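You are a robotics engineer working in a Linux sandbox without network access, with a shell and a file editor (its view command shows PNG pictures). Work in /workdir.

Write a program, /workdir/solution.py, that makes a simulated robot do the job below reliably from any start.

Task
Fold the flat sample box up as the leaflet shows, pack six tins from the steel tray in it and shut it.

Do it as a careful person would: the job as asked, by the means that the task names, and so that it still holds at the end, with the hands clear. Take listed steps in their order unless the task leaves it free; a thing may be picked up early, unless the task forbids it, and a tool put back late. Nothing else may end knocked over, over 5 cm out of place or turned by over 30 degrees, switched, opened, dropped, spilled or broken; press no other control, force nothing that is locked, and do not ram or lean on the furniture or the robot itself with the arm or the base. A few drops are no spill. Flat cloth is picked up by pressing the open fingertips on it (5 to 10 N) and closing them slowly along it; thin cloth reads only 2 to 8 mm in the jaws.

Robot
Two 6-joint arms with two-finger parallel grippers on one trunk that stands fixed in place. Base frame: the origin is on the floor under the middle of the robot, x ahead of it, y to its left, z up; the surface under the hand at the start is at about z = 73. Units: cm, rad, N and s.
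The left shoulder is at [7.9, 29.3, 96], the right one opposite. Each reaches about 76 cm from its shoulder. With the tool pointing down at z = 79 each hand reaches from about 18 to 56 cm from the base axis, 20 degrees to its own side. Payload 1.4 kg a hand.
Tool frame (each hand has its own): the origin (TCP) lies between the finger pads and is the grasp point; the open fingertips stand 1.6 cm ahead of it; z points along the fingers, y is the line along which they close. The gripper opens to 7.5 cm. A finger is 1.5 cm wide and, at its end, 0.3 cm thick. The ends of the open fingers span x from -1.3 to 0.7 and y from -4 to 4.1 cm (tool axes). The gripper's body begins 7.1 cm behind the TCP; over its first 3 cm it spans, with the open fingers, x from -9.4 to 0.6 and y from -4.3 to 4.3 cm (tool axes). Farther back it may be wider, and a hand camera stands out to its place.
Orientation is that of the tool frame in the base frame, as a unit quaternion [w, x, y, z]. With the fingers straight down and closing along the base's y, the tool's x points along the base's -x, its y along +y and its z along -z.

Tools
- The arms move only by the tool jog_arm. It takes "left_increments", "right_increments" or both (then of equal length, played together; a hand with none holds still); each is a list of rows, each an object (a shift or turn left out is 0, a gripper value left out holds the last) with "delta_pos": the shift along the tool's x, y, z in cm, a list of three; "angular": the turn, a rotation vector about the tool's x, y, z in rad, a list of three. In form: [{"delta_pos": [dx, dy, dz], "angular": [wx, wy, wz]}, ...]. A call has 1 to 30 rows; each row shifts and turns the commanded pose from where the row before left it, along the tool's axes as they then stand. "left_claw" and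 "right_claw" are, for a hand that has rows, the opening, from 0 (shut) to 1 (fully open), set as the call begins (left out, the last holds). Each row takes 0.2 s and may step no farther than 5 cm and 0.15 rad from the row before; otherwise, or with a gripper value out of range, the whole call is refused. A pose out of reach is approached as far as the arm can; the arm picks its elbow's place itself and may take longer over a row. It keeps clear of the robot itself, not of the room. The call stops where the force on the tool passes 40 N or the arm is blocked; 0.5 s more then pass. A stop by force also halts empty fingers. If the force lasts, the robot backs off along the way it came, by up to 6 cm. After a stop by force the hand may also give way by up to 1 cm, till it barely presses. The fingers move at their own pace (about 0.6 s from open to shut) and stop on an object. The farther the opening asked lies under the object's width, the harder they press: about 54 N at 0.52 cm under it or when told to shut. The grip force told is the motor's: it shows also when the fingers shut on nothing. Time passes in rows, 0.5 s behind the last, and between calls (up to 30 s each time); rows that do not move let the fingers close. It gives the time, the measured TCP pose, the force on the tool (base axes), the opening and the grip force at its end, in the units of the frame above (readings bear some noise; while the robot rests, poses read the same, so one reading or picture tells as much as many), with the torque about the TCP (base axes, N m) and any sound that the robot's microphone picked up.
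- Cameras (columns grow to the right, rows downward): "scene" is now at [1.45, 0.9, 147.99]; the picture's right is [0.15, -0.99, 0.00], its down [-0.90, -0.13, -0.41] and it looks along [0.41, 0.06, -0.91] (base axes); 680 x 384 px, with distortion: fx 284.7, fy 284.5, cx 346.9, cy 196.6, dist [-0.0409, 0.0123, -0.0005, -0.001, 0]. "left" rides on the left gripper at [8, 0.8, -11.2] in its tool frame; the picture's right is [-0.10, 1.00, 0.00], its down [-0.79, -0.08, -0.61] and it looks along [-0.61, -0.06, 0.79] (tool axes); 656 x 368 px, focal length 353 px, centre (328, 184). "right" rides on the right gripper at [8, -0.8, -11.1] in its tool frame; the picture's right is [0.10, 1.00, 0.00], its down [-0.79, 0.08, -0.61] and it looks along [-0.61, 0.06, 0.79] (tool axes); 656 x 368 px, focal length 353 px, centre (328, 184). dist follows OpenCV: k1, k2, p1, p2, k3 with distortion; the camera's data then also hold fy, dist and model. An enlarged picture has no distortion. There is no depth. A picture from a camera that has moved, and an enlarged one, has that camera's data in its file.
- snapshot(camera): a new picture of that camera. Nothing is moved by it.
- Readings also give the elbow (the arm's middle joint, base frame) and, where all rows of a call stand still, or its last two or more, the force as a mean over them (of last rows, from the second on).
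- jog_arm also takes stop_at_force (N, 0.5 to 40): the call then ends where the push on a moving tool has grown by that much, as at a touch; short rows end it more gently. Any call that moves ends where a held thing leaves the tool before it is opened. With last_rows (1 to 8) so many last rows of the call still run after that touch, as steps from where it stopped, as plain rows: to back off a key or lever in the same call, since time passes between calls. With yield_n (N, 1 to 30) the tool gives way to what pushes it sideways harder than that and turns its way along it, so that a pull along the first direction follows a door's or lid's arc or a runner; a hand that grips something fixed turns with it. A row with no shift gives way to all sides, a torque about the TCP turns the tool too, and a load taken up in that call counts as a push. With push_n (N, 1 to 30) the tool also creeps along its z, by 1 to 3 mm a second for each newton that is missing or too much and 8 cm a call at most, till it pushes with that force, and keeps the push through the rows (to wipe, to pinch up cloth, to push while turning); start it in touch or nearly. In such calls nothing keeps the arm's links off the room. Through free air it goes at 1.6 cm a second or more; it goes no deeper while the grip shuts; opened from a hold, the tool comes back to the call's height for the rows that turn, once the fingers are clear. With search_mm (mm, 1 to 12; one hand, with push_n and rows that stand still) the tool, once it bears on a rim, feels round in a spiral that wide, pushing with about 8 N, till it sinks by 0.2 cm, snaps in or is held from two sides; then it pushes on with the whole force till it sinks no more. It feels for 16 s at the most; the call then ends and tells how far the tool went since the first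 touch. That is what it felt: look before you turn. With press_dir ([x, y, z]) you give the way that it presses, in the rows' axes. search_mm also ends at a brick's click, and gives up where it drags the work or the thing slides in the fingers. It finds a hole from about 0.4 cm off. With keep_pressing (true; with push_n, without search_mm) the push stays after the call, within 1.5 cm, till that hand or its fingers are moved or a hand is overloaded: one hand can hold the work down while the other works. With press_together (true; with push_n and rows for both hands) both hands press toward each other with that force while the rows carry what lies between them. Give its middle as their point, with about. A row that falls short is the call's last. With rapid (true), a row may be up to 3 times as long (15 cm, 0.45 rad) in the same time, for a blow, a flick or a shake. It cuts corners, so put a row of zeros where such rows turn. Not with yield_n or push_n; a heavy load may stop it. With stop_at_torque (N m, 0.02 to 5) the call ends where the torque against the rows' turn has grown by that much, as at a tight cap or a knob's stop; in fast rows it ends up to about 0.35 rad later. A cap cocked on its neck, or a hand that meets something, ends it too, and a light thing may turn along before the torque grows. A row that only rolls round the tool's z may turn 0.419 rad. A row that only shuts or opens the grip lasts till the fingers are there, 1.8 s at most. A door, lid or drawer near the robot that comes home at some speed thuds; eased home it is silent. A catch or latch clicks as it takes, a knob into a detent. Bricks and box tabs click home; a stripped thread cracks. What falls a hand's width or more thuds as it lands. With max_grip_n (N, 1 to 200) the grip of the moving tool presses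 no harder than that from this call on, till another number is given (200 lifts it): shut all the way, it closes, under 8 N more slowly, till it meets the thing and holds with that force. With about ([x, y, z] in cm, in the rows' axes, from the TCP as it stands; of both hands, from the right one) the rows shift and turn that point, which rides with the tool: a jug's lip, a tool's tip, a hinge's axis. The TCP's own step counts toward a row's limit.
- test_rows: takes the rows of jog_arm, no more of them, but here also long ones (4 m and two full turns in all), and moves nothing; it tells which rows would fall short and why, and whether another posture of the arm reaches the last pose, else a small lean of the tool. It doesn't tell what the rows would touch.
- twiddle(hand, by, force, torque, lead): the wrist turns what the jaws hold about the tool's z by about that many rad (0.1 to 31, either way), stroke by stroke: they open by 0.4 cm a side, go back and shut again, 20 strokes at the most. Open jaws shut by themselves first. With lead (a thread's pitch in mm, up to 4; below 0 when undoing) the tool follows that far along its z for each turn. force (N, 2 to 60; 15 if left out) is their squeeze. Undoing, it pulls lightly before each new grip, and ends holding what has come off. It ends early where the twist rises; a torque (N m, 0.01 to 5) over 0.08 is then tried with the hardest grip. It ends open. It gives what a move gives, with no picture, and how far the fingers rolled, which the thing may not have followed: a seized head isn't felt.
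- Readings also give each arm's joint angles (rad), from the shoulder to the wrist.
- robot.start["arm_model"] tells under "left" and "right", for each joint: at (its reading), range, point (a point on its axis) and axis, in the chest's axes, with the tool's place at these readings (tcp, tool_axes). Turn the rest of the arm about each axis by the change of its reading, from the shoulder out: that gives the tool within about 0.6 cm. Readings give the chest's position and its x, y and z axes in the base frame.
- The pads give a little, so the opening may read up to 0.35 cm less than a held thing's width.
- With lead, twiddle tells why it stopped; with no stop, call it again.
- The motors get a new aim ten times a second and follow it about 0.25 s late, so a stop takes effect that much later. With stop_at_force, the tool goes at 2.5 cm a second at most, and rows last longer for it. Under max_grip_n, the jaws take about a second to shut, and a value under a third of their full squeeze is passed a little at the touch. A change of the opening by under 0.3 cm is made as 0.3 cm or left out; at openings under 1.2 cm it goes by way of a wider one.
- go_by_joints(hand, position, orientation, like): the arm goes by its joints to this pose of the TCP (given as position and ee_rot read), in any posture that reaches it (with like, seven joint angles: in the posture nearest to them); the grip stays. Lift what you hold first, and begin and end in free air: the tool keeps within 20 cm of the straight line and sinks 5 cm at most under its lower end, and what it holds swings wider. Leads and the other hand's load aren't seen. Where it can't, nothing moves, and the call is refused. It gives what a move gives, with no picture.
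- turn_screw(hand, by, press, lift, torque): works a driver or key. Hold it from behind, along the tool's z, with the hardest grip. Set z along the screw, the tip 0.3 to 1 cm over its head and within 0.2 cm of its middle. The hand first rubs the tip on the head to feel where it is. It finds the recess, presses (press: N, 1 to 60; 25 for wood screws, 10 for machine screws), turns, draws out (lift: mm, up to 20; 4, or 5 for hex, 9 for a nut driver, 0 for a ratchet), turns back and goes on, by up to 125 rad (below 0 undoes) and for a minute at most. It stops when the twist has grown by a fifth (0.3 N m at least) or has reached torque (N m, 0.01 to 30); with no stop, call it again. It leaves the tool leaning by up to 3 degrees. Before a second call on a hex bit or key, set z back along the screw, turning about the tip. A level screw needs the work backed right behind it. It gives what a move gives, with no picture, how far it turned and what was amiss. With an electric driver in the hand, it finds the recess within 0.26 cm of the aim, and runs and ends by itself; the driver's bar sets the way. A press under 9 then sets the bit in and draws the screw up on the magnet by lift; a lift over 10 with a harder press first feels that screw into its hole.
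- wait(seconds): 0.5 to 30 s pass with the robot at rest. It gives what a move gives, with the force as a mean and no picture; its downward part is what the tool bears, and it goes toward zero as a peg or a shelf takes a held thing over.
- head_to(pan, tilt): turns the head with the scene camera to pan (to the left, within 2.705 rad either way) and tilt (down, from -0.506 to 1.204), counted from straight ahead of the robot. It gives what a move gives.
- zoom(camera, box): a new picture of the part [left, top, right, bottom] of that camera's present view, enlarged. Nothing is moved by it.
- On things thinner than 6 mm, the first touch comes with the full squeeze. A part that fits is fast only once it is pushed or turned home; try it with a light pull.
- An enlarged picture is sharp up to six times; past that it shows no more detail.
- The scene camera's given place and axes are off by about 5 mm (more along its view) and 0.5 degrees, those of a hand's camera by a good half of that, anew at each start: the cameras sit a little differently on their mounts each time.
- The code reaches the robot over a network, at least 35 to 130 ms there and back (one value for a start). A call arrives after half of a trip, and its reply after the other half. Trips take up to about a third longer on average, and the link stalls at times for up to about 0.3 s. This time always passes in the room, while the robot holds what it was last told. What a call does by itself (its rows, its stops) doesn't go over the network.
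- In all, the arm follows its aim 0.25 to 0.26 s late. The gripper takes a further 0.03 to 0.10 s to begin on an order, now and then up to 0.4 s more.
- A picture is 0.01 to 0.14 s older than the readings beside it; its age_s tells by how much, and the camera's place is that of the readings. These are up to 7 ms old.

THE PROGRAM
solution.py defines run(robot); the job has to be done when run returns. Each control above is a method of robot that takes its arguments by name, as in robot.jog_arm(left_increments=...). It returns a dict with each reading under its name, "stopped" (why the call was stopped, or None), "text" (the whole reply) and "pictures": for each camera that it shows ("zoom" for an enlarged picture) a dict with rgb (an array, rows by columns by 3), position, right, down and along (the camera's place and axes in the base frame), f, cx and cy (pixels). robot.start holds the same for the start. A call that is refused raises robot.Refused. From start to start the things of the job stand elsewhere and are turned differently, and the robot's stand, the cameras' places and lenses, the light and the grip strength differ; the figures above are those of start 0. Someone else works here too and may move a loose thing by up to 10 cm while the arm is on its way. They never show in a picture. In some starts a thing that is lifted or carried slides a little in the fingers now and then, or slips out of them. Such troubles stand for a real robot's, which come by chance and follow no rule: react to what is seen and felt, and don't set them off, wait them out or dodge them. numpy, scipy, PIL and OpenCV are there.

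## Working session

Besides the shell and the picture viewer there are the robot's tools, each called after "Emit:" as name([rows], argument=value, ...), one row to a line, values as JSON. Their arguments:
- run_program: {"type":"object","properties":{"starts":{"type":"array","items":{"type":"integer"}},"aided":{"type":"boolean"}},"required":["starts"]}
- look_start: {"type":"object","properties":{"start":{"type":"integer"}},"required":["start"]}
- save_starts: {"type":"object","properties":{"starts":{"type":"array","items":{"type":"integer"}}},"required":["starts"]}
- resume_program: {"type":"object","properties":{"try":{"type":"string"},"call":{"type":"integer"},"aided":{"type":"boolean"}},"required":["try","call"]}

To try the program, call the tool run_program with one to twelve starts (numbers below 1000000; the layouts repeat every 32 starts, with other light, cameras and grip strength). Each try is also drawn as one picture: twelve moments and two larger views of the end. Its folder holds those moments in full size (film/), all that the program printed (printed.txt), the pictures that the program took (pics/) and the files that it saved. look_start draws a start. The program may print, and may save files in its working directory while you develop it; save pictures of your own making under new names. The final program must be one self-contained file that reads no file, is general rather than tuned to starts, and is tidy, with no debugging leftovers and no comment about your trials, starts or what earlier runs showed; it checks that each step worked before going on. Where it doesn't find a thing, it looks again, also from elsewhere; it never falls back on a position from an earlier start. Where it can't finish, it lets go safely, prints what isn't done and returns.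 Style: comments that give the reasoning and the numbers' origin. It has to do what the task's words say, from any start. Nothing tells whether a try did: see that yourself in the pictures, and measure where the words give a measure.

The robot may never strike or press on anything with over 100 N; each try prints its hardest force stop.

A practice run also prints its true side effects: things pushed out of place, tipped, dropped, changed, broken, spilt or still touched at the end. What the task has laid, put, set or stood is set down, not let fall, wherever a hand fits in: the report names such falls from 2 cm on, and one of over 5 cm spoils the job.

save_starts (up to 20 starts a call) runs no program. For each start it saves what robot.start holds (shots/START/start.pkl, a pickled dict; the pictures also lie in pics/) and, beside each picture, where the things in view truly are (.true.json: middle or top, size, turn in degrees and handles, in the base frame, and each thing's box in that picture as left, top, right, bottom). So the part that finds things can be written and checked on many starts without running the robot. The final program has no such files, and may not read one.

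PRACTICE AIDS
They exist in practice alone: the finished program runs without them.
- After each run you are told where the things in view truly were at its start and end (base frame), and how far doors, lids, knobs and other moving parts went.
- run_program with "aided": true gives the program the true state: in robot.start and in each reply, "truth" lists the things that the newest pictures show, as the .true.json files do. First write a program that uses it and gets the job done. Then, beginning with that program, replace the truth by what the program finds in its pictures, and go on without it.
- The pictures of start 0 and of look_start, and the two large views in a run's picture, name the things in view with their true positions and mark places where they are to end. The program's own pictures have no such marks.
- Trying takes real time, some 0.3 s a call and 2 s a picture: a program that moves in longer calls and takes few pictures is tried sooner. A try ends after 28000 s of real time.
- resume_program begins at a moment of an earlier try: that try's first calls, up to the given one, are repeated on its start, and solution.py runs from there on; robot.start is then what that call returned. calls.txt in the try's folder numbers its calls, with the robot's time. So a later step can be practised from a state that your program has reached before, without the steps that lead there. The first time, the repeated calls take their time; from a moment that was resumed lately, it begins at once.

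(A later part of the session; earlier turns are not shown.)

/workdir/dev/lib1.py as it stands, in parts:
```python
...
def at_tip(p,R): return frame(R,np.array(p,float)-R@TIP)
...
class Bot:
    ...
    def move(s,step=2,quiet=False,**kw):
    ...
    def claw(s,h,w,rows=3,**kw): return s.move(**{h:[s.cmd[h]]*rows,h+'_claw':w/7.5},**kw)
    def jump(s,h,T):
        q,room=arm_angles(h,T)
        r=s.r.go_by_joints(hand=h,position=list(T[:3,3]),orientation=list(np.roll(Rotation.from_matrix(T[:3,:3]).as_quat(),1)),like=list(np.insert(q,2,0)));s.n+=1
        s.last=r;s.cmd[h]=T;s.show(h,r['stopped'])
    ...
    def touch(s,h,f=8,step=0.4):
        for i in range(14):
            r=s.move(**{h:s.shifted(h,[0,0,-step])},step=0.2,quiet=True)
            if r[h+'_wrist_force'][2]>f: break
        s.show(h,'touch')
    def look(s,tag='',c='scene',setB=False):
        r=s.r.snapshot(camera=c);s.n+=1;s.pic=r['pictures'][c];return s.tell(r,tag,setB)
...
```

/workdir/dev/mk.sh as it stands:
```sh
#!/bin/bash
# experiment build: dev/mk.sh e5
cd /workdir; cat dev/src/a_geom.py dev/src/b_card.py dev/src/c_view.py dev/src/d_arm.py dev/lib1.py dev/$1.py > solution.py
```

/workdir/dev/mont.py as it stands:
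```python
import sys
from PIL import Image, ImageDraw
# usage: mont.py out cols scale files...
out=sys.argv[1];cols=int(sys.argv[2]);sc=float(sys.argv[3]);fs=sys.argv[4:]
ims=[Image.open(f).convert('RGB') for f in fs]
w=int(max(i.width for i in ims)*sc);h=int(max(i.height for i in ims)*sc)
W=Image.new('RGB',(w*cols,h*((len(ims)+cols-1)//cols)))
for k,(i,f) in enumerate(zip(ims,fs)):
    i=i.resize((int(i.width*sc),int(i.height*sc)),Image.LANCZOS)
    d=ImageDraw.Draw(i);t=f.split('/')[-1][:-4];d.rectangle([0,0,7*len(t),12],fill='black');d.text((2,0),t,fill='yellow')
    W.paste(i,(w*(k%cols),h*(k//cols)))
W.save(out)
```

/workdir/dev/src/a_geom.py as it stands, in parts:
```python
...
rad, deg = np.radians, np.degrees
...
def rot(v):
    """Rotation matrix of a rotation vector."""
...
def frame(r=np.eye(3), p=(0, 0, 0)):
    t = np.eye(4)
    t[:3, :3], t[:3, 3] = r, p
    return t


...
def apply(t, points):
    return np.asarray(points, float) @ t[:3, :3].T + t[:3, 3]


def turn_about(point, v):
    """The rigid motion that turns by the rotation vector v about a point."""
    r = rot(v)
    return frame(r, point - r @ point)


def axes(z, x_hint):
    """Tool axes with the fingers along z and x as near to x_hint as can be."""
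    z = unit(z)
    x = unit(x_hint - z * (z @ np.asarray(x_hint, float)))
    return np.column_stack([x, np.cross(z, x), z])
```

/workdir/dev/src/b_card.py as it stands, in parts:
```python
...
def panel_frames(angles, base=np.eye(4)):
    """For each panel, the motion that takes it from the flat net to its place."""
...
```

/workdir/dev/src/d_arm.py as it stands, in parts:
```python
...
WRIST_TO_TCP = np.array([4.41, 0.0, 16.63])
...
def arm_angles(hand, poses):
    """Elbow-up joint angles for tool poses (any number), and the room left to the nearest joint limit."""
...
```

Emit:
run_program(starts=[3], aided=true)

```text
start 3: the program ran to its end; ended at 119 s after 67 calls; force stops 0; side effects: none; picture: runs/017_start3/film.png
truly, at the start (base frame, cm): flat sample box middle [48.9, -9.9, 73.1], turned -178.0 degrees; tin middle [56.9, 20.7, 74.5], turned -114.0 degrees; flat sample box inside top [48.9, -10.1, 73.3], turned -178.0 degrees; tin middle [62.4, 15.5, 74.5], turned -68.0 degrees; tin middle [67.6, 21.0, 74.5], turned -91.0 degrees; tin middle [51.3, 25.9, 74.5], turned -160.0 degrees; tin middle [62.1, 26.2, 74.5], turned -137.0 degrees; tin middle [56.5, 31.4, 74.5], turned 177.0 degrees; flat sample box right front ear middle [36.4, -0.1, 73.1], turned to -0.0 degrees (shut 90.0, open 0.0); flat sample box right side middle [36.8, -10.3, 73.1], turned to 0.0 degrees (shut 90.0, open 0.0); flat sample box right back ear middle [37.1, -20.4, 73.1], turned to 0.0 degrees (shut 90.0, open 0.0); flat sample box front wall middle [48.5, 0.2, 73.1], turned to -0.0 degrees (shut 90.0, open 0.0); flat sample box wall top middle [48.4, 3.0, 73.1], turned to -0.0 degrees (shut 90.0, open 0.0); flat sample box inner wall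 middle [48.4, 5.7, 73.1], turned to 0.0 degrees (shut 90.0, open 0.0); flat sample box back wall middle [49.2, -20.1, 73.1], turned to -0.0 degrees (shut 90.0, open 0.0); flat sample box right lid wing middle [38.5, -30.3, 73.1], turned to 0.0 degrees (shut 90.0, open 0.0)
truly, at the end (base frame, cm): flat sample box middle [48.7, -11.4, 73.1], turned -177.0 degrees; tin middle [56.9, 20.7, 74.5], turned -114.0 degrees; flat sample box inside top [48.7, -11.5, 73.3], turned -177.0 degrees; tin middle [62.4, 15.5, 74.5], turned -68.0 degrees; tin middle [67.6, 21.0, 74.5], turned -91.0 degrees; tin middle [51.3, 25.9, 74.5], turned -160.0 degrees; tin middle [62.1, 26.2, 74.5], turned -137.0 degrees; tin middle [56.5, 31.4, 74.5], turned 177.0 degrees; flat sample box right lid wing middle [38.8, -32.0, 73.2], turned to 0.0 degrees (shut 90.0, open 0.0); flat sample box right back ear middle [37.5, -22.1, 74.3], turned to 0.0 degrees (shut 90.0, open 0.0); flat sample box lid flap middle [50.3, -40.2, 73.2], turned to 0.0 degrees (shut 90.0, open 0.0); flat sample box lid middle [49.8, -31.0, 73.2], turned to -0.0 degrees (shut 90.0, open 0.0); flat sample box back wall middle [49.3, -21.5, 73.2], turned to 0.0 degrees (shut 90.0, open 0.0); flat sample box right side middle [36.9, -12.0, 74.3], turned to 28.7 degrees (shut 90.0, open 0.0); flat sample box left lid wing middle [60.9, -30.7, 73.2], turned to 0.2 degrees (shut 90.0, open 0.0); flat sample box left back ear middle [61.4, -20.7, 73.2], turned to 0.2 degrees (shut 90.0, open 0.0)
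truly, parts that move: flat sample box right front ear turns from 90 (shut) to 0 (open) degrees: -0 at the start, -0 to -0 on the way, 0 at the end; flat sample box right side turns from 90 (shut) to 0 (open) degrees: 0 at the start, 0 to 66.2 on the way, 28.7 at the end; flat sample box right back ear turns from 90 (shut) to 0 (open) degrees: 0 at the start, 0 to 0 on the way, 0 at the end; flat sample box front wall turns from 90 (shut) to 0 (open) degrees: -0 at the start, -0 to 0.2 on the way, 0 at the end; flat sample box wall top turns from 90 (shut) to 0 (open) degrees: -0 at the start, -0 to -0 on the way, -0 at the end; flat sample box inner wall turns from 90 (shut) to 0 (open) degrees: 0 at the start, 0 to 0 on the way, -0 at the end; flat sample box back wall turns from 90 (shut) to 0 (open) degrees: -0 at the start, -0.1 to 0.3 on the way, 0 at the end; flat sample box right lid wing turns from 90 (shut) to 0 (open) degrees: 0 at the start, 0 to 0 on the way, 0 at the end
```

```bash
cd /workdir && cut -c1-200 runs/017_start3/log.txt | tail -n +6;  python3 dev/mont.py /tmp/a.png 4 0.45 $(ls runs/017_start3/pics/*.png | sed -n '6,29p')
```

```text
10 l tip -1.1,3.1,1.1 e -0.1,0.1,1.1 F 4,1,15 M 0.21,0.00,0.00 w 0.0 46 touch
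11 l tip -3.9,1.9,1.2 e 2.3,-1.1,1.2 F 7,-3,6 M 0.09,-0.13,0.01 w 0.0 46 
12 l tip -3.8,2.0,1.2 e 1.0,-0.9,1.1 F -4,4,8 M -0.01,-0.08,0.03 w 0.0 46 
13 LOOK dragged {} ([-2.0, -1.2, 0.1], -177.0)
14 l tip -3.8,3.0,1.2 e 2.1,-1.2,1.2 F 6,-2,5 M 0.04,-0.09,0.03 w 0.0 46 
15 l tip -3.6,3.2,1.2 e 0.8,-1.1,1.1 F -3,3,8 M 0.01,-0.07,0.00 w 0.0 46 
16 LOOK dragged {} ([-1.5, -0.1, 0.1], -176.0)
17 l tip -2.1,3.3,1.0 e 0.8,-1.1,1.8 F -3,7,18 M 0.04,-0.13,-0.04 w 0.0 46 
18 r tip -9.8,-2.7,8.1 e -0.1,-0.0,-0.1 F 3,3,-2 M 0.01,0.11,0.00 w 0.0 46 
19 r tip -12.4,-2.6,4.2 e -0.1,0.0,-0.0 F 0,-0,4 M -0.06,0.05,0.03 w 7.49 0 
20 r tip -12.3,-2.6,0.3 e -0.1,0.1,0.1 F -1,0,6 M -0.07,0.08,-0.06 w 7.49 0 
21 LOOK before {} ([0.0, 0.0, 0.1], -176.0)
22 r tip -9.6,-2.6,0.4 e 0.2,0.0,0.2 F -1,-1,4 M 0.05,-0.10,-0.07 w 7.49 0 
23 LOOK in {} ([0.0, 0.0, 0.1], -176.0)
24 r tip -9.4,-2.7,1.4 e -0.4,-0.1,-0.3 F -1,-0,-7 M 0.05,-0.18,-0.02 w 7.49 0 
25 LOOK lift 15 {'right side': 10.1} ([0.0, 0.0, 0.1], -176.0)
26 r tip -9.4,-2.9,2.2 e -0.8,-0.3,-0.7 F -1,-1,-10 M 0.06,-0.25,-0.05 w 7.49 0 
27 LOOK lift 30 {'right side': 17.0} ([0.1, -0.1, 0.2], -175.0)
28 r tip -8.9,-3.1,3.0 e -1.1,-0.4,-1.0 F -2,-0,-10 M 0.05,-0.27,-0.01 w 7.49 0 
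29 LOOK lift 45 {'right side': 27.1} ([0.1, -0.1, 0.2], -175.0)
30 r tip -9.5,-3.1,2.7 e -0.9,-0.4,-0.6 F 0,-2,0 M -0.04,0.03,0.13 w 5.51 1 
31 r tip -10.4,-3.1,1.8 e -0.9,-0.5,-0.8 F -2,-1,1 M -0.07,0.04,0.08 w 3.56 1 
32 r tip -11.0,-3.3,1.4 e -0.9,-0.6,-0.6 F -5,-0,8 M -0.08,0.06,-0.03 w 1.65 15 
33 r tip -11.2,-3.3,1.4 e -0.6,-0.6,-0.2 F -17,-2,19 M 0.44,-0.30,0.29 w 1.25 50 
34 r tip -11.2,-3.3,1.4 e -0.6,-0.6,-0.2 F -16,0,14 M 0.22,-0.25,0.02 w 1.29 30 
35 LOOK grip {'right side': 33.9} ([0.1, -0.5, 0.1], -176.0)
36 l tip -3.1,7.1,5.2 e -0.2,-0.4,-0.0 F 3,-4,-3 M -0.05,-0.01,0.03 w 0.0 46 
37 l tip -12.1,50.4,22.2 e -0.2,0.1,0.2 F -3,-1,-2 M -0.04,-0.03,0.06 w 0.0 45 
38 LOOK held {'right side': 33.9} ([0.1, -0.5, 0.1], -176.0)
39 r tip -10.5,-2.9,2.0 e 0.3,-0.2,0.4 F 1,1,-1 M -0.06,-0.20,-0.09 w 0.26 28 
40 LOOK at 50 {'right side': 50.2} ([0.3, -0.2, 0.1], -175.0)
41 r tip -10.1,-2.7,2.4 e 0.7,-0.1,0.8 F -1,1,4 M 0.11,0.24,0.00 w 3.5 0 
42 LOOK let go {'right side': 24.1} ([1.0, -0.2, 0.5], -175.0)
43 r tip -9.6,-2.6,2.9 e 1.2,0.1,1.3 F -1,-1,5 M 0.07,-0.35,0.02 w 0.23 31 
44 r tip -8.5,-2.6,3.1 e 1.7,0.0,1.1 F -2,-1,8 M 0.08,-0.33,0.05 w 0.23 31 
45 LOOK at 70 {'right side': 66.2} ([2.5, -0.1, 0.1], -176.0)
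46 r tip -10.0,-2.6,2.2 e 0.3,0.1,0.3 F -1,-1,2 M -0.04,-0.11,0.03 w 3.53 0 
47 LOOK let go {'right side': 30.0} ([3.2, -0.0, 0.2], -176.0)
48 r tip -10.2,-2.7,2.1 e 0.1,-0.0,0.2 F -3,-0,6 M 0.10,-0.13,0.08 w 1.39 27 
49 r tip -9.1,-2.9,2.7 e 0.5,-0.2,0.7 F -4,-0,15 M 0.16,-0.42,0.08 w 1.25 27 
50 LOOK at 90 {'right side': 47.2} ([3.4, -0.1, 0.1], -177.0)
51 r tip -9.6,-2.7,2.2 e 0.0,-0.0,0.1 F -1,0,3 M -0.03,0.02,0.05 w 5.05 0 
52 LOOK let go {'right side': 30.0} ([3.4, -0.1, 0.1], -177.0)
54 LOOK waited {'right side': 30.0} ([3.4, -0.1, 0.1], -177.0)
55 r tip -9.7,-2.7,2.3 e -0.1,-0.0,0.2 F -2,-1,7 M 0.07,-0.17,0.09 w 1.42 25 
56 r tip -9.1,-3.0,2.7 e -0.1,-0.3,0.8 F -3,1,13 M 0.11,-0.41,0.24 w 1.39 29 
57 LOOK at 110 {'right side': 53.0} ([3.3, -0.2, 0.1], -177.0)
58 r tip -9.1,-2.8,1.9 e -0.1,-0.1,0.0 F 1,1,0 M -0.05,0.04,0.06 w 5.02 0 
59 LOOK let go {'right side': 29.9} ([3.3, -0.2, 0.1], -177.0)
61 LOOK waited {'right side': 29.9} ([3.3, -0.2, 0.1], -177.0)
62 r tip -9.2,-2.7,1.9 e -0.2,-0.0,-0.0 F 2,2,-0 M 0.03,0.02,0.03 w 0.0 28 
63 r tip -9.1,-2.6,1.9 e -0.1,0.0,-0.1 F -2,1,-0 M -0.01,0.00,-0.02 w 7.0 0 
64 r tip -9.0,-2.7,8.0 e -0.2,-0.0,0.0 F 2,0,-3 M 0.06,-0.00,0.06 w 7.0 0 
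65 LOOK end {'right side': 28.7} ([3.3, -0.2, 0.1], -177.0)
66 r tip -13.5,-27.7,22.1 e -0.1,0.0,0.1 F 3,-1,1 M -0.05,0.06,0.06 w 7.0 0 
67 LOOK end {'right side': 28.7} ([3.3, -0.2, 0.1], -177.0)
```

View /tmp/a.png

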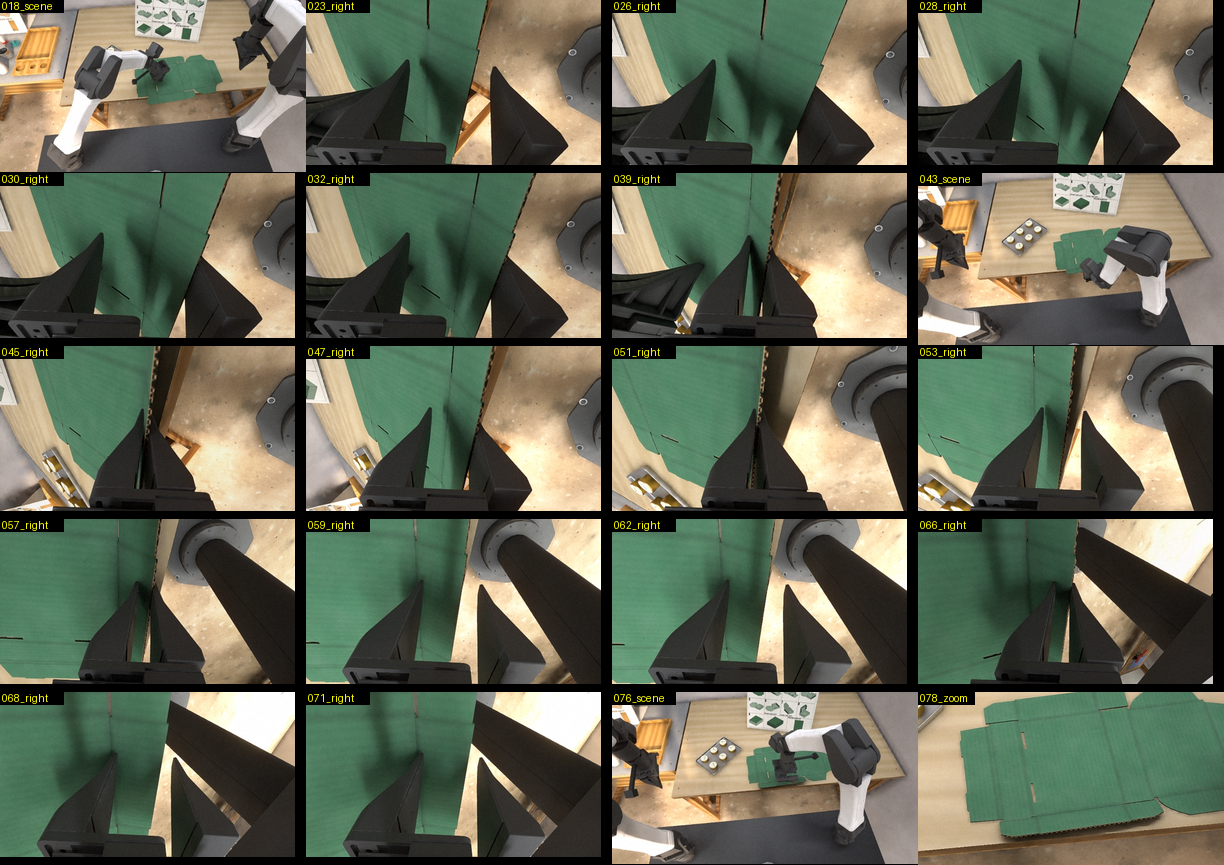

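```bash
cd /workdir && tail -3 runs/017_start3/calls.txt && cat > dev/e6.py <<'EOF'
def run(robot):
    b=Bot(robot);b.look('start',setB=True)
    RL=axes([0.25,-0.55,-1],[0,1,0])
    b.move(left_claw=0,right_claw=0,right=b.cmd['right'])
    b.jump('left',b.B@at_tip([-1,3,8],RL));b.move(left=b.B@at_tip([-1,3,2.0],RL));b.touch('left',12)
    b.look('held',setB=True)
    def P(a,r=3.3):
        al=np.interp(a,[0,60,90,150],[48,48,55,80])
        R=rot([0,rad(al),0])@axes([1,0.45,0],-Y)
        p=apply(panel_frames({'near':a})['near'],[-9.65-r,-3,-0.4])
        return b.B@at_tip(p+[0,0,max(0,1.1-p[2])],R)
    S=lambda d,T:frame(np.eye(3),b.B[:3,:3]@np.array(d,float))@T
    b.jump('right',S([-3,0,7],P(10)));b.move(right=S([-3,0,0.3],P(10)));b.move(right=P(10),step=1);b.look('under','right')
    back=10
    for a in (70,100,120,140,160,175,190):
        b.move(right=[P(x) for x in range(back,a+1,10)]+[P(a)],step=1);b.look('at %d'%a,'right');m=b.ang.get('right side',0)
        back=int(max(10,0.5*m-25))
        b.move(right=[P(x) for x in range(a,back,-10)]+[P(back)],step=1.5,quiet=True);b.look('back','right')
    b.move(right=S([-2,0,8],P(back)));b.look('free')
    robot.wait(seconds=30);b.look('waited')
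    robot.wait(seconds=30);robot.wait(seconds=30);b.look('waited')
EOF
dev/mk.sh e6
```

```text
65 115.8 s snapshot
66 118.9 s jog_arm
67 118.9 s zoom
```

Emit:
resume_program(try="017_start3", call=67, aided=true)

```text
start 3: the program crashed; ended at 135 s after 13 calls; force stops 1, the hardest at 40 N; side effects: sample box is still touched; picture: runs/018_start3/film.png
truly, at the start (base frame, cm): flat sample box middle [48.9, -9.9, 73.1], turned -178.0 degrees; tin middle [56.9, 20.7, 74.5], turned -114.0 degrees; flat sample box inside top [48.9, -10.1, 73.3], turned -178.0 degrees; tin middle [62.4, 15.5, 74.5], turned -68.0 degrees; tin middle [67.6, 21.0, 74.5], turned -91.0 degrees; tin middle [51.3, 25.9, 74.5], turned -160.0 degrees; tin middle [62.1, 26.2, 74.5], turned -137.0 degrees; tin middle [56.5, 31.4, 74.5], turned 177.0 degrees; flat sample box right front ear middle [36.4, -0.1, 73.1], turned to -0.0 degrees (shut 90.0, open 0.0); flat sample box right side middle [36.8, -10.3, 73.1], turned to 0.0 degrees (shut 90.0, open 0.0); flat sample box right back ear middle [37.1, -20.4, 73.1], turned to 0.0 degrees (shut 90.0, open 0.0); flat sample box front wall middle [48.5, 0.2, 73.1], turned to -0.0 degrees (shut 90.0, open 0.0); flat sample box wall top middle [48.4, 3.0, 73.1], turned to -0.0 degrees (shut 90.0, open 0.0); flat sample box inner wall middle [48.4, 5.7, 73.1], turned to 0.0 degrees (shut 90.0, open 0.0); flat sample box back wall middle [49.2, -20.1, 73.1], turned to -0.0 degrees (shut 90.0, open 0.0); flat sample box right lid wing middle [38.5, -30.3, 73.1], turned to 0.0 degrees (shut 90.0, open 0.0)
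truly, at the end (base frame, cm): flat sample box middle [48.9, -11.5, 73.1], turned -177.0 degrees; tin middle [56.9, 20.7, 74.5], turned -114.0 degrees; flat sample box inside top [48.9, -11.7, 73.3], turned -177.0 degrees; tin middle [62.4, 15.5, 74.5], turned -68.0 degrees; tin middle [67.6, 21.0, 74.5], turned -91.0 degrees; tin middle [51.3, 25.9, 74.5], turned -160.0 degrees; tin middle [62.1, 26.2, 74.5], turned -137.0 degrees; tin middle [56.5, 31.4, 74.5], turned 177.0 degrees; flat sample box right side middle [37.1, -12.2, 74.3], turned to 28.7 degrees (shut 90.0, open 0.0); flat sample box front wall middle [48.4, -1.4, 73.2], turned to 0.0 degrees (shut 90.0, open 0.0); flat sample box right back ear middle [37.7, -22.2, 74.3], turned to 0.0 degrees (shut 90.0, open 0.0); flat sample box wall top middle [48.2, 1.4, 73.2], turned to -0.0 degrees (shut 90.0, open 0.0); flat sample box inner wall middle [48.1, 4.1, 73.2], turned to -0.0 degrees (shut 90.0, open 0.0); flat sample box right front ear middle [36.6, -1.9, 74.3], turned to 0.0 degrees (shut 90.0, open 0.0); flat sample box left side middle [61.0, -10.9, 73.2], turned to 0.3 degrees (shut 90.0, open 0.0); flat sample box back wall middle [49.5, -21.6, 73.1], turned to 0.0 degrees (shut 90.0, open 0.0)
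truly, parts that move: flat sample box right front ear turns from 90 (shut) to 0 (open) degrees: -0 at the start, -0 to -0 on the way, 0 at the end; flat sample box right side turns from 90 (shut) to 0 (open) degrees: 0 at the start, 0 to 66.2 on the way, 28.7 at the end; flat sample box right back ear turns from 90 (shut) to 0 (open) degrees: 0 at the start, 0 to 0 on the way, 0 at the end; flat sample box front wall turns from 90 (shut) to 0 (open) degrees: -0 at the start, -0 to 0.2 on the way, 0 at the end; flat sample box wall top turns from 90 (shut) to 0 (open) degrees: -0 at the start, -0 to -0 on the way, -0 at the end; flat sample box inner wall turns from 90 (shut) to 0 (open) degrees: 0 at the start, 0 to 0 on the way, -0 at the end; flat sample box back wall turns from 90 (shut) to 0 (open) degrees: -0 at the start, -0.1 to 0.3 on the way, 0 at the end; flat sample box right lid wing turns from 90 (shut) to 0 (open) degrees: 0 at the start, 0 to 0 on the way, 0 at the end
force stop
```

```bash
cd /workdir && R=$(ls -d runs/* | tail -1); cut -c1-200 $R/log.txt;  python3 dev/mont.py /tmp/a.png 4 0.45 $(ls $R/pics/*.png | tail -20)
```

```text
1 LOOK start {'right side': 28.7} ([48.7, -11.4, 73.1], -177.0)
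2 r tip -16.3,-27.7,22.1 e -0.0,0.1,-0.0 F 1,-0,-0 M -0.02,-0.02,0.00 w 0.0 16 
3 l tip -0.9,3.1,8.1 e 0.0,0.1,0.1 F -6,7,1 M 0.06,0.04,0.04 w 0.0 45 
4 l tip -1.0,2.9,2.1 e 0.0,-0.1,0.1 F -0,-0,3 M 0.03,0.06,0.02 w 0.0 45 
9 l tip -0.9,3.0,0.9 e 0.1,-0.0,0.9 F -6,5,14 M 0.15,0.09,0.02 w 0.0 46 touch
10 LOOK held {'right side': 28.7} ([0.2, -0.1, 0.1], -177.0)
11 r tip -16.0,-3.2,8.0 e 0.0,-0.2,-0.1 F 2,2,-2 M -0.09,0.08,-0.07 w 0.0 17 
12 r tip -16.0,-3.1,1.5 e 0.0,-0.1,0.1 F -0,1,4 M -0.03,0.02,-0.06 w 0.0 17 
13 r tip -15.4,-3.1,1.1 e 0.0,0.0,0.0 F -0,0,-5 M -0.08,0.06,0.10 w 0.0 0 stopped in row 3 (right hand): the force on the tool passed its limit at 40 N (the readings are from after the stop); the comm
```

View /tmp/a.png

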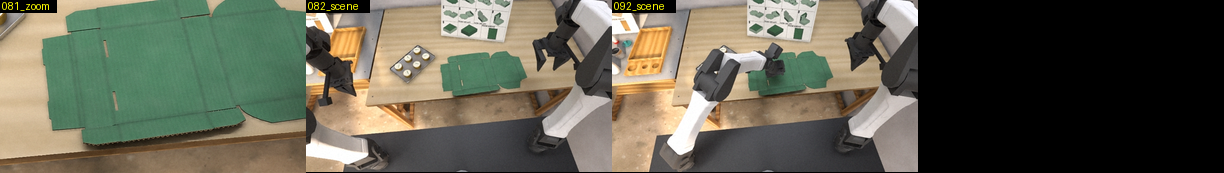

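```bash
cd /workdir && sed -i 's/1.1-p\[2\]/1.9-p[2]/' dev/e6.py && dev/mk.sh e6
```

```text
(no output)
```

Emit:
resume_program(try="017_start3", call=67, aided=true)

```text
start 3: the program ran to its end; ended at 278 s after 49 calls; force stops 0; side effects: sample box is still touched; picture: runs/019_start3/film.png
truly, at the start (base frame, cm): flat sample box middle [48.9, -9.9, 73.1], turned -178.0 degrees; tin middle [56.9, 20.7, 74.5], turned -114.0 degrees; flat sample box inside top [48.9, -10.1, 73.3], turned -178.0 degrees; tin middle [62.4, 15.5, 74.5], turned -68.0 degrees; tin middle [67.6, 21.0, 74.5], turned -91.0 degrees; tin middle [51.3, 25.9, 74.5], turned -160.0 degrees; tin middle [62.1, 26.2, 74.5], turned -137.0 degrees; tin middle [56.5, 31.4, 74.5], turned 177.0 degrees; flat sample box right front ear middle [36.4, -0.1, 73.1], turned to -0.0 degrees (shut 90.0, open 0.0); flat sample box right side middle [36.8, -10.3, 73.1], turned to 0.0 degrees (shut 90.0, open 0.0); flat sample box right back ear middle [37.1, -20.4, 73.1], turned to 0.0 degrees (shut 90.0, open 0.0); flat sample box front wall middle [48.5, 0.2, 73.1], turned to -0.0 degrees (shut 90.0, open 0.0); flat sample box wall top middle [48.4, 3.0, 73.1], turned to -0.0 degrees (shut 90.0, open 0.0); flat sample box inner wall middle [48.4, 5.7, 73.1], turned to 0.0 degrees (shut 90.0, open 0.0); flat sample box back wall middle [49.2, -20.1, 73.1], turned to -0.0 degrees (shut 90.0, open 0.0); flat sample box right lid wing middle [38.5, -30.3, 73.1], turned to 0.0 degrees (shut 90.0, open 0.0)
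truly, at the end (base frame, cm): flat sample box middle [53.1, -10.4, 73.1], turned -165.0 degrees; tin middle [56.9, 20.7, 74.5], turned -114.0 degrees; flat sample box inside top [53.1, -10.6, 73.3], turned -165.0 degrees; tin middle [62.4, 15.5, 74.5], turned -68.0 degrees; tin middle [67.6, 21.0, 74.5], turned -91.0 degrees; tin middle [51.3, 25.9, 74.5], turned -160.0 degrees; tin middle [62.1, 26.2, 74.5], turned -137.0 degrees; tin middle [56.5, 31.4, 74.5], turned 177.0 degrees; flat sample box front wall middle [50.5, -0.6, 73.1], turned to 0.0 degrees (shut 90.0, open 0.0); flat sample box wall top middle [49.8, 2.1, 73.2], turned to -0.0 degrees (shut 90.0, open 0.0); flat sample box right side middle [41.7, -13.4, 74.4], turned to 29.6 degrees (shut 90.0, open 0.0); flat sample box right front ear middle [39.1, -3.5, 74.4], turned to -0.0 degrees (shut 90.0, open 0.0); flat sample box inner wall middle [49.1, 4.7, 73.2], turned to -0.0 degrees (shut 90.0, open 0.0); flat sample box back wall middle [55.6, -20.2, 73.1], turned to 0.0 degrees (shut 90.0, open 0.0); flat sample box right back ear middle [44.2, -23.2, 74.4], turned to 0.0 degrees (shut 90.0, open 0.0); flat sample box left side middle [64.8, -7.3, 73.2], turned to 0.3 degrees (shut 90.0, open 0.0)
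truly, parts that move: flat sample box right front ear turns from 90 (shut) to 0 (open) degrees: -0 at the start, -0 to -0 on the way, -0 at the end; flat sample box right side turns from 90 (shut) to 0 (open) degrees: 0 at the start, 0 to 45.2 on the way, 29.6 at the end; flat sample box right back ear turns from 90 (shut) to 0 (open) degrees: 0 at the start, 0 to 0 on the way, 0 at the end; flat sample box front wall turns from 90 (shut) to 0 (open) degrees: -0 at the start, -0 to -0 on the way, 0 at the end; flat sample box wall top turns from 90 (shut) to 0 (open) degrees: -0 at the start, -0 to -0 on the way, -0 at the end; flat sample box inner wall turns from 90 (shut) to 0 (open) degrees: 0 at the start, 0 to 0 on the way, -0 at the end; flat sample box back wall turns from 90 (shut) to 0 (open) degrees: -0 at the start, -0 to -0 on the way, 0 at the end; flat sample box right lid wing turns from 90 (shut) to 0 (open) degrees: 0 at the start, 0 to 0 on the way, 0 at the end
```

```bash
cd /workdir && R=$(ls -d runs/* | tail -1); cut -c1-200 $R/log.txt | tail -n +7;  python3 dev/mont.py /tmp/a.png 4 0.45 $(ls $R/pics/*.png | tail -16)
```

```text
11 r tip -16.0,-3.2,8.8 e -0.0,-0.2,-0.1 F 1,1,2 M -0.09,0.07,-0.07 w 0.0 17 
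12 r tip -15.9,-3.1,2.3 e 0.1,-0.1,0.1 F -0,1,5 M -0.02,0.04,-0.09 w 0.0 17 
13 r tip -13.2,-3.2,1.9 e -0.2,-0.2,-0.0 F -7,-0,1 M 0.00,0.02,-0.08 w 0.0 17 
14 LOOK under {'right side': 29.6} ([0.3, -0.2, 0.1], -177.0)
15 r tip -12.1,-3.4,2.4 e -0.8,-0.4,-0.6 F -3,0,-3 M 0.04,0.02,-0.09 w 0.0 17 
16 LOOK at 70 {'right side': 38.3} ([0.8, -0.2, 0.1], -176.0)
18 LOOK back {'right side': 30.3} ([0.8, -0.2, 0.1], -176.0)
19 r tip -10.8,-3.5,2.6 e -1.1,-0.5,-0.8 F -5,-1,-2 M 0.03,-0.03,0.01 w 0.0 17 
20 LOOK at 100 {'right side': 45.2} ([1.7, -0.2, 0.1], -173.0)
22 LOOK back {'right side': 30.3} ([1.7, -0.2, 0.1], -173.0)
23 r tip -9.9,-3.4,2.7 e -1.3,-0.4,-0.6 F -10,-4,6 M 0.05,0.02,0.09 w 0.0 17 
24 LOOK at 120 {'right side': 42.1} ([2.8, 0.3, 0.1], -169.0)
26 LOOK back {'right side': 30.2} ([2.8, 0.3, 0.1], -169.0)
27 r tip -9.5,-3.6,2.3 e -1.9,-0.6,-0.4 F -7,-3,3 M -0.03,0.19,0.03 w 0.0 17 
28 LOOK at 140 {'right side': 30.4} ([3.7, 0.6, 0.1], -166.0)
30 LOOK back {'right side': 30.2} ([3.7, 0.7, 0.1], -166.0)
31 r tip -9.3,-3.2,1.6 e -2.4,-0.2,-0.3 F -13,-4,8 M 0.33,-0.63,0.16 w 0.0 17 
32 LOOK at 160 {'right side': 18.8} ([4.3, 0.9, 0.1], -165.0)
34 LOOK back {'right side': 28.6} ([4.3, 0.9, 0.1], -165.0)
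35 r tip -9.1,-3.2,1.6 e -2.5,-0.2,-0.2 F -14,-3,7 M 0.31,-0.70,0.26 w 0.0 17 
36 LOOK at 175 {'right side': 19.2} ([4.5, 1.0, 0.1], -165.0)
38 LOOK back {'right side': 27.8} ([4.4, 0.9, 0.1], -165.0)
39 r tip -9.0,-3.2,1.6 e -2.5,-0.2,-0.2 F -13,-3,7 M 0.32,-0.49,0.15 w 0.0 17 
40 LOOK at 190 {'right side': 19.5} ([4.5, 1.0, 0.1], -165.0)
42 LOOK back {'right side': 29.7} ([4.5, 0.9, 0.1], -165.0)
43 r tip -14.8,-3.0,9.9 e 0.2,-0.1,-0.0 F 2,0,-4 M 0.03,-0.05,0.02 w 0.0 17 
44 LOOK free {'right side': 29.7} ([4.5, 0.9, 0.1], -165.0)
45 LOOK waited {'right side': 29.7} ([4.3, 0.8, 0.1], -165.0)
46 LOOK waited {'right side': 29.6} ([4.3, 0.8, 0.1], -165.0)
```

View /tmp/a.png

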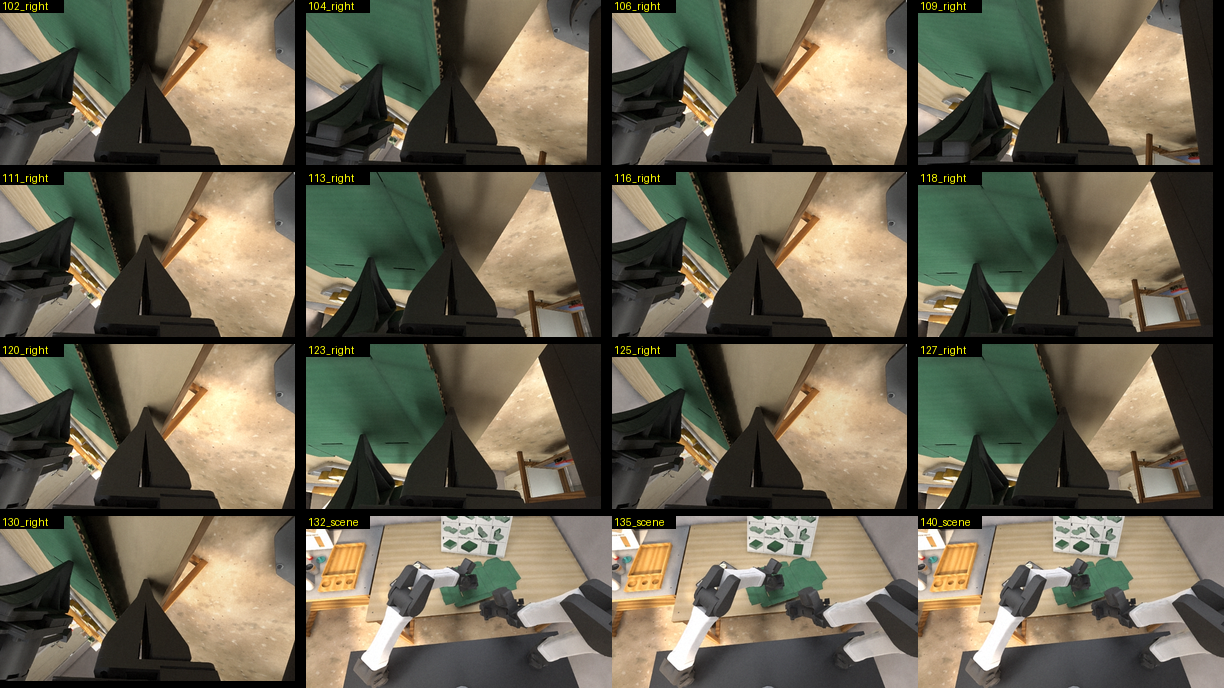

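```bash
cd /workdir && cat > /tmp/t.py <<'EOF'
exec(''.join(open(f'/workdir/dev/src/{n}.py').read() for n in ('a_geom','b_card','d_arm')))
np.set_printoptions(precision=2,suppress=True,linewidth=200)
B0=frame(rot([0,0,rad(3)]),[48.7,-11.4,73])
for yaw in (0,-20,-35,-50):
 B=B0@turn_about(np.array([-9.65,0,0]),[0,0,rad(yaw)])
 for side in (1,-1):
  for skew in (0,20,35):
    z=np.array([np.cos(rad(skew)),np.sin(rad(skew)),0]);R=axes(z,side*Y)
    G=frame(R,np.array([-11.6,0,0.15])-1.6*z)
    T=np.array([panel_frames({'near':a},B)['near']@G for a in (45,60,90,120,135,150)])
    q,room=arm_angles('right',T)
    print(yaw,side,skew,room,apply(T[0],-WRIST_TO_TCP))
EOF
python3 /tmp/t.py
```

```text
0 1 0 [ 0.08  0.08  0.15  0.1  -0.5  -1.64] [ 25.04 -17.06  87.42]
0 1 20 [ 0.29  0.28  0.3   0.3  -0.19 -0.86] [ 27.2  -22.92  85.58]
0 1 35 [ 0.33  0.4   0.41  0.41 -0.   -0.59] [ 29.66 -26.49  83.3 ]
0 -1 0 [ 0.58  0.76  0.64 -0.05 -1.06 -2.31] [24.58 -8.25 87.42]
0 -1 20 [ 0.34  0.52  0.75  0.19 -0.5  -1.79] [ 24.63 -14.76  87.71]
0 -1 35 [ 0.27  0.44  0.8   0.32 -0.28 -1.27] [ 25.71 -19.46  86.88]
-20 1 0 [-0.44 -0.39 -0.22 -0.   -0.15 -0.71] [ 24.13 -11.95  87.42]
-20 1 20 [-0.11 -0.15 -0.1   0.04  0.14 -0.24] [ 24.15 -18.2   85.58]
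-20 1 35 [-0.02 -0.03 -0.05  0.05  0.13  0.06] [ 25.24 -22.39  83.3 ]
-20 -1 0 [ 0.82  0.82  0.61  0.09 -0.66 -1.81] [26.71 -3.52 87.42]
-20 -1 20 [ 0.5   0.62  0.78  0.45 -0.   -0.86] [24.53 -9.65 87.71]
-20 -1 35 [ 0.32  0.42  0.84  0.58  0.32 -0.32] [ 23.94 -14.44  86.88]
-35 1 0 [-0.88 -0.76 -0.51 -0.22 -0.06 -0.35] [24.63 -8.08 87.42]
-35 1 20 [-0.47 -0.5  -0.43 -0.24 -0.11  0.07] [ 23.03 -14.12  85.58]
-35 1 35 [-0.26 -0.35 -0.41 -0.32 -0.21 -0.04] [ 23.   -18.46  83.3 ]
-35 -1 0 [ 0.73  0.72  0.59  0.25 -0.33 -1.17] [29.3  -0.6  87.42]
-35 -1 20 [ 0.69  0.74  0.8   0.56  0.36 -0.18] [25.61 -5.96 87.71]
-35 -1 35 [0.44 0.48 0.75 0.71 0.57 0.33] [ 23.8  -10.43  86.88]
-50 1 0 [-0.87 -1.05 -0.8  -0.47 -0.28 -0.05] [26.11 -4.48 87.42]
-50 1 20 [-0.9  -0.87 -0.76 -0.58 -0.43 -0.22] [23.   -9.9  85.58]
-50 1 35 [-0.59 -0.68 -0.75 -0.73 -0.68 -0.55] [ 21.85 -14.08  83.3 ]
-50 -1 0 [ 0.58  0.61  0.58  0.41  0.14 -0.41] [32.56  1.54 87.42]
-50 -1 20 [0.75 0.86 0.81 0.67 0.55 0.37] [27.61 -2.68 87.71]
-50 -1 35 [0.62 0.6  0.69 0.82 0.59 0.39] [24.7  -6.53 86.88]
```

```bash
cd /workdir && cat > dev/e7.py <<'EOF'
def run(robot):
    b=Bot(robot);b.look('start',setB=True)
    S=lambda d,T:frame(np.eye(3),b.B[:3,:3]@np.array(d,float))@T
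    def H(a,tilt,w,depth=2.5):
        R=rot([0,rad(tilt),0])@axes([1,0.4,0],-Y)
        e=apply(panel_frames({'near':a})['near'],[-14.62,-1,0])
        up=np.array([np.sin(rad(tilt)),0,np.cos(rad(tilt))]);along=np.array([np.cos(rad(tilt)),0,-np.sin(rad(tilt))])
        return b.B@frame(R,e+up*w/2+along*depth-R[:,2]*1.6+[0,0,0.7])
    b.claw('right',3.5,max_grip_n=200)
    b.jump('right',S([-2,0,6],H(29,45,3.5)));b.move(right=S([-2,0,1.5],H(29,45,3.5)));b.move(right=H(29,45,3.5),step=.5);b.look('under','right')
    b.move(right=H(45,45,0.3),step=0.25,right_claw=0);b.claw('right',0);b.look('grip','right')
    B0=b.B;b.B=B0@frame(np.eye(3),[-1,0,0])@turn_about(np.array([-9.65,0,0]),[0,0,rad(-42)])
    b.move(right=H(45,45,.3),step=0.8);b.look('turned')
    a0=45
    for a in (70,90,110,130,148):
        b.move(right=[H(x,x,0.3) for x in np.linspace(a0,a,12)],step=1);b.look('at %d'%a,'right')
        a0=0.5*a-8
        for x in (a-15,a-30,a-45):
            if a>100 and x>a0: b.move(right=[H(y,y,.3) for y in (x+10,x+5,x)],step=1)
        a0=max(a0,32)
        b.move(right=[H(x,x,0.3) for x in np.linspace(a-45 if a>100 else a,a0,8)],step=1);b.look('back %d'%a0,'right')
    b.look('end')
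EOF
dev/mk.sh e7
```

```text
(no output)
```

Emit:
resume_program(try="017_start3", call=67, aided=true)

```text
start 3: the program ran to its end; ended at 172 s after 41 calls; force stops 0; side effects: none; picture: runs/020_start3/film.png
truly, at the start (base frame, cm): flat sample box middle [48.9, -9.9, 73.1], turned -178.0 degrees; tin middle [56.9, 20.7, 74.5], turned -114.0 degrees; flat sample box inside top [48.9, -10.1, 73.3], turned -178.0 degrees; tin middle [62.4, 15.5, 74.5], turned -68.0 degrees; tin middle [67.6, 21.0, 74.5], turned -91.0 degrees; tin middle [51.3, 25.9, 74.5], turned -160.0 degrees; tin middle [62.1, 26.2, 74.5], turned -137.0 degrees; tin middle [56.5, 31.4, 74.5], turned 177.0 degrees; flat sample box right front ear middle [36.4, -0.1, 73.1], turned to -0.0 degrees (shut 90.0, open 0.0); flat sample box right side middle [36.8, -10.3, 73.1], turned to 0.0 degrees (shut 90.0, open 0.0); flat sample box right back ear middle [37.1, -20.4, 73.1], turned to 0.0 degrees (shut 90.0, open 0.0); flat sample box front wall middle [48.5, 0.2, 73.1], turned to -0.0 degrees (shut 90.0, open 0.0); flat sample box wall top middle [48.4, 3.0, 73.1], turned to -0.0 degrees (shut 90.0, open 0.0); flat sample box inner wall middle [48.4, 5.7, 73.1], turned to 0.0 degrees (shut 90.0, open 0.0); flat sample box back wall middle [49.2, -20.1, 73.1], turned to -0.0 degrees (shut 90.0, open 0.0); flat sample box right lid wing middle [38.5, -30.3, 73.1], turned to 0.0 degrees (shut 90.0, open 0.0)
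truly, at the end (base frame, cm): flat sample box middle [50.4, -22.4, 73.2], turned 136.0 degrees; tin middle [56.9, 20.7, 74.5], turned -114.0 degrees; flat sample box inside top [50.3, -22.5, 73.3], turned 136.0 degrees; tin middle [62.4, 15.5, 74.5], turned -68.0 degrees; tin middle [67.6, 21.0, 74.5], turned -91.0 degrees; tin middle [51.3, 25.9, 74.5], turned -160.0 degrees; tin middle [62.1, 26.2, 74.5], turned -137.0 degrees; tin middle [56.5, 31.4, 74.5], turned 177.0 degrees; flat sample box right side middle [41.8, -14.0, 74.0], turned to 20.2 degrees (shut 90.0, open 0.0); flat sample box right back ear middle [34.8, -21.3, 74.0], turned to 0.1 degrees (shut 90.0, open 0.0); flat sample box right front ear middle [49.0, -6.7, 74.0], turned to 0.0 degrees (shut 90.0, open 0.0); flat sample box right lid wing middle [28.5, -29.0, 73.2], turned to 1.2 degrees (shut 90.0, open 0.0); flat sample box back wall middle [43.4, -29.6, 73.2], turned to 0.2 degrees (shut 90.0, open 0.0); flat sample box front wall middle [57.5, -15.1, 73.2], turned to -0.1 degrees (shut 90.0, open 0.0); flat sample box lid middle [36.7, -36.5, 73.2], turned to -0.3 degrees (shut 90.0, open 0.0); flat sample box wall top middle [59.4, -13.1, 73.2], turned to 0.1 degrees (shut 90.0, open 0.0)
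truly, parts that move: flat sample box right front ear turns from 90 (shut) to 0 (open) degrees: -0 at the start, -0 to -0 on the way, 0 at the end; flat sample box right side turns from 90 (shut) to 0 (open) degrees: 0 at the start, 0 to 31 on the way, 20.2 at the end; flat sample box right back ear turns from 90 (shut) to 0 (open) degrees: 0 at the start, 0 to 0.1 on the way, 0.1 at the end; flat sample box front wall turns from 90 (shut) to 0 (open) degrees: -0 at the start, -0.1 to 0.1 on the way, -0.1 at the end; flat sample box wall top turns from 90 (shut) to 0 (open) degrees: -0 at the start, -0 to 0.1 on the way, 0.1 at the end; flat sample box inner wall turns from 90 (shut) to 0 (open) degrees: 0 at the start, 0 to 0 on the way, 0 at the end; flat sample box back wall turns from 90 (shut) to 0 (open) degrees: -0 at the start, -0 to 1.8 on the way, 0.2 at the end; flat sample box right lid wing turns from 90 (shut) to 0 (open) degrees: 0 at the start, 0 to 1.2 on the way, 1.2 at the end
```

```bash
cd /workdir && R=$(ls -d runs/* | tail -1); cut -c1-200 $R/log.txt | tail -n +3;  python3 dev/mont.py /tmp/a.png 4 0.45 $(ls $R/pics/*.png | tail -14)
```

```text
3 r tip -13.3,-1.0,8.6 e -0.1,-0.1,-0.1 F 3,1,-4 M -0.01,0.08,-0.04 w 3.46 0 
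4 r tip -13.0,-0.9,4.5 e 0.2,-0.1,0.3 F -1,2,5 M -0.04,0.11,-0.06 w 3.46 0 
5 r tip -10.8,-0.7,3.2 e 0.4,0.1,0.5 F -6,-1,10 M -0.03,0.23,-0.01 w 3.46 0 
6 LOOK under {'right side': 6.9, 'back wall': 1.8, 'right lid wing': 1.2} ([3.3, -1.5, 1.3], 176.0)
7 r tip -10.8,-0.6,3.4 e 0.7,0.2,0.7 F 2,0,-0 M 0.02,-0.02,-0.02 w 0.26 60 
8 r tip -10.8,-0.6,3.4 e 0.7,0.2,0.7 F 1,-0,-0 M 0.02,-0.06,0.03 w 0.26 60 
9 LOOK grip {'right side': 20.3, 'right lid wing': 1.2} ([4.2, -1.7, 0.1], 176.0)
10 r tip -11.5,-0.2,3.1 e 0.0,0.7,0.3 F 1,-1,2 M 0.14,-0.05,0.13 w 0.23 60 
11 LOOK turned {'right side': 24.5, 'right lid wing': 1.2} ([4.5, -0.1, 0.2], 136.0)
12 r tip -10.3,-0.1,3.7 e 0.3,0.7,0.4 F -2,1,-1 M 0.04,-0.16,-0.01 w 0.17 60 
13 LOOK at 70 {'right side': 31.0, 'right lid wing': 1.2} ([4.7, -0.3, 0.1], 136.0)
14 r tip -11.9,-1.1,2.3 e -0.0,-0.3,0.0 F -0,-2,3 M -0.04,0.12,0.00 w 0.1 60 
15 LOOK back 32 {'right side': 14.8, 'right lid wing': 1.2} ([4.6, -0.4, 0.2], 138.0)
16 r tip -11.1,-1.0,3.0 e 0.0,0.0,0.0 F 0,1,-1 M -0.03,0.03,-0.01 w 0.0 46 ['stopped in row 6 (right hand): the held thing left the tool; the commanded pose is now the measured one']
17 LOOK at 90 {'right side': 20.2, 'right lid wing': 1.2} ([6.5, -0.4, 0.2], 136.0)
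18 r tip -11.8,-1.0,2.4 e -0.0,-0.1,-0.0 F -1,1,3 M -0.02,0.11,0.05 w 0.0 46 
19 LOOK back 37 {'right side': 20.2, 'right lid wing': 1.2} ([6.5, -0.4, 0.2], 136.0)
20 r tip -8.6,-0.9,3.5 e 0.1,-0.1,0.1 F -4,-3,2 M -0.03,-0.05,-0.04 w 0.0 46 
21 LOOK at 110 {'right side': 20.2, 'right lid wing': 1.2} ([6.5, -0.4, 0.2], 136.0)
22 r tip -9.5,-1.1,3.5 e -0.0,-0.2,-0.0 F 3,4,-2 M 0.00,0.04,0.06 w 0.0 46 
23 r tip -10.1,-1.0,3.4 e 0.0,-0.2,-0.1 F 2,3,-2 M -0.02,0.06,0.10 w 0.0 46 
24 r tip -10.7,-1.0,3.4 e 0.0,-0.2,0.1 F 1,1,2 M -0.09,0.06,0.03 w 0.0 46 
25 r tip -11.6,-1.0,2.8 e -0.1,-0.1,0.1 F 0,-0,3 M -0.03,0.02,0.04 w 0.0 46 
26 LOOK back 47 {'right side': 20.2, 'right lid wing': 1.2} ([6.5, -0.4, 0.2], 136.0)
27 r tip -7.9,-1.0,3.0 e 0.1,-0.1,0.1 F -5,-3,2 M -0.01,-0.05,-0.02 w 0.0 46 
28 LOOK at 130 {'right side': 20.2, 'right lid wing': 1.2} ([6.5, -0.4, 0.2], 136.0)
29 r tip -8.5,-0.9,3.3 e 0.1,-0.1,0.1 F 4,3,-4 M 0.05,0.08,0.04 w 0.0 46 
30 r tip -9.1,-0.9,3.5 e 0.1,-0.1,0.0 F 4,5,-3 M -0.01,0.04,0.06 w 0.0 46 
31 r tip -9.7,-1.1,3.4 e 0.2,-0.3,-0.0 F 2,4,-2 M -0.05,0.05,0.06 w 0.0 46 
32 r tip -11.1,-1.1,3.0 e 0.0,-0.2,-0.0 F 1,-1,2 M 0.00,0.04,0.04 w 0.0 46 
33 LOOK back 57 {'right side': 20.2, 'right lid wing': 1.2} ([6.5, -0.4, 0.2], 136.0)
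34 r tip -7.2,-0.9,2.2 e 0.2,-0.1,-0.0 F 0,1,1 M -0.01,-0.06,0.12 w 0.0 46 
35 LOOK at 148 {'right side': 20.2, 'right lid wing': 1.2} ([6.5, -0.4, 0.2], 136.0)
36 r tip -7.9,-1.0,2.7 e 0.0,-0.2,-0.1 F 4,4,-3 M 0.02,0.10,0.02 w 0.0 46 
37 r tip -8.4,-1.0,3.2 e -0.0,-0.2,-0.0 F 4,4,-2 M 0.01,0.05,-0.01 w 0.0 46 
38 r tip -9.0,-1.0,3.3 e 0.1,-0.2,-0.1 F 2,2,-1 M -0.01,0.06,-0.04 w 0.0 46 
39 r tip -10.6,-1.0,3.3 e 0.1,-0.1,-0.0 F 1,1,2 M -0.09,0.12,0.09 w 0.0 46 
40 LOOK back 66 {'right side': 20.2, 'right lid wing': 1.2} ([6.5, -0.4, 0.2], 136.0)
41 LOOK end {'right side': 20.2, 'right lid wing': 1.2} ([6.5, -0.4, 0.2], 136.0)
```

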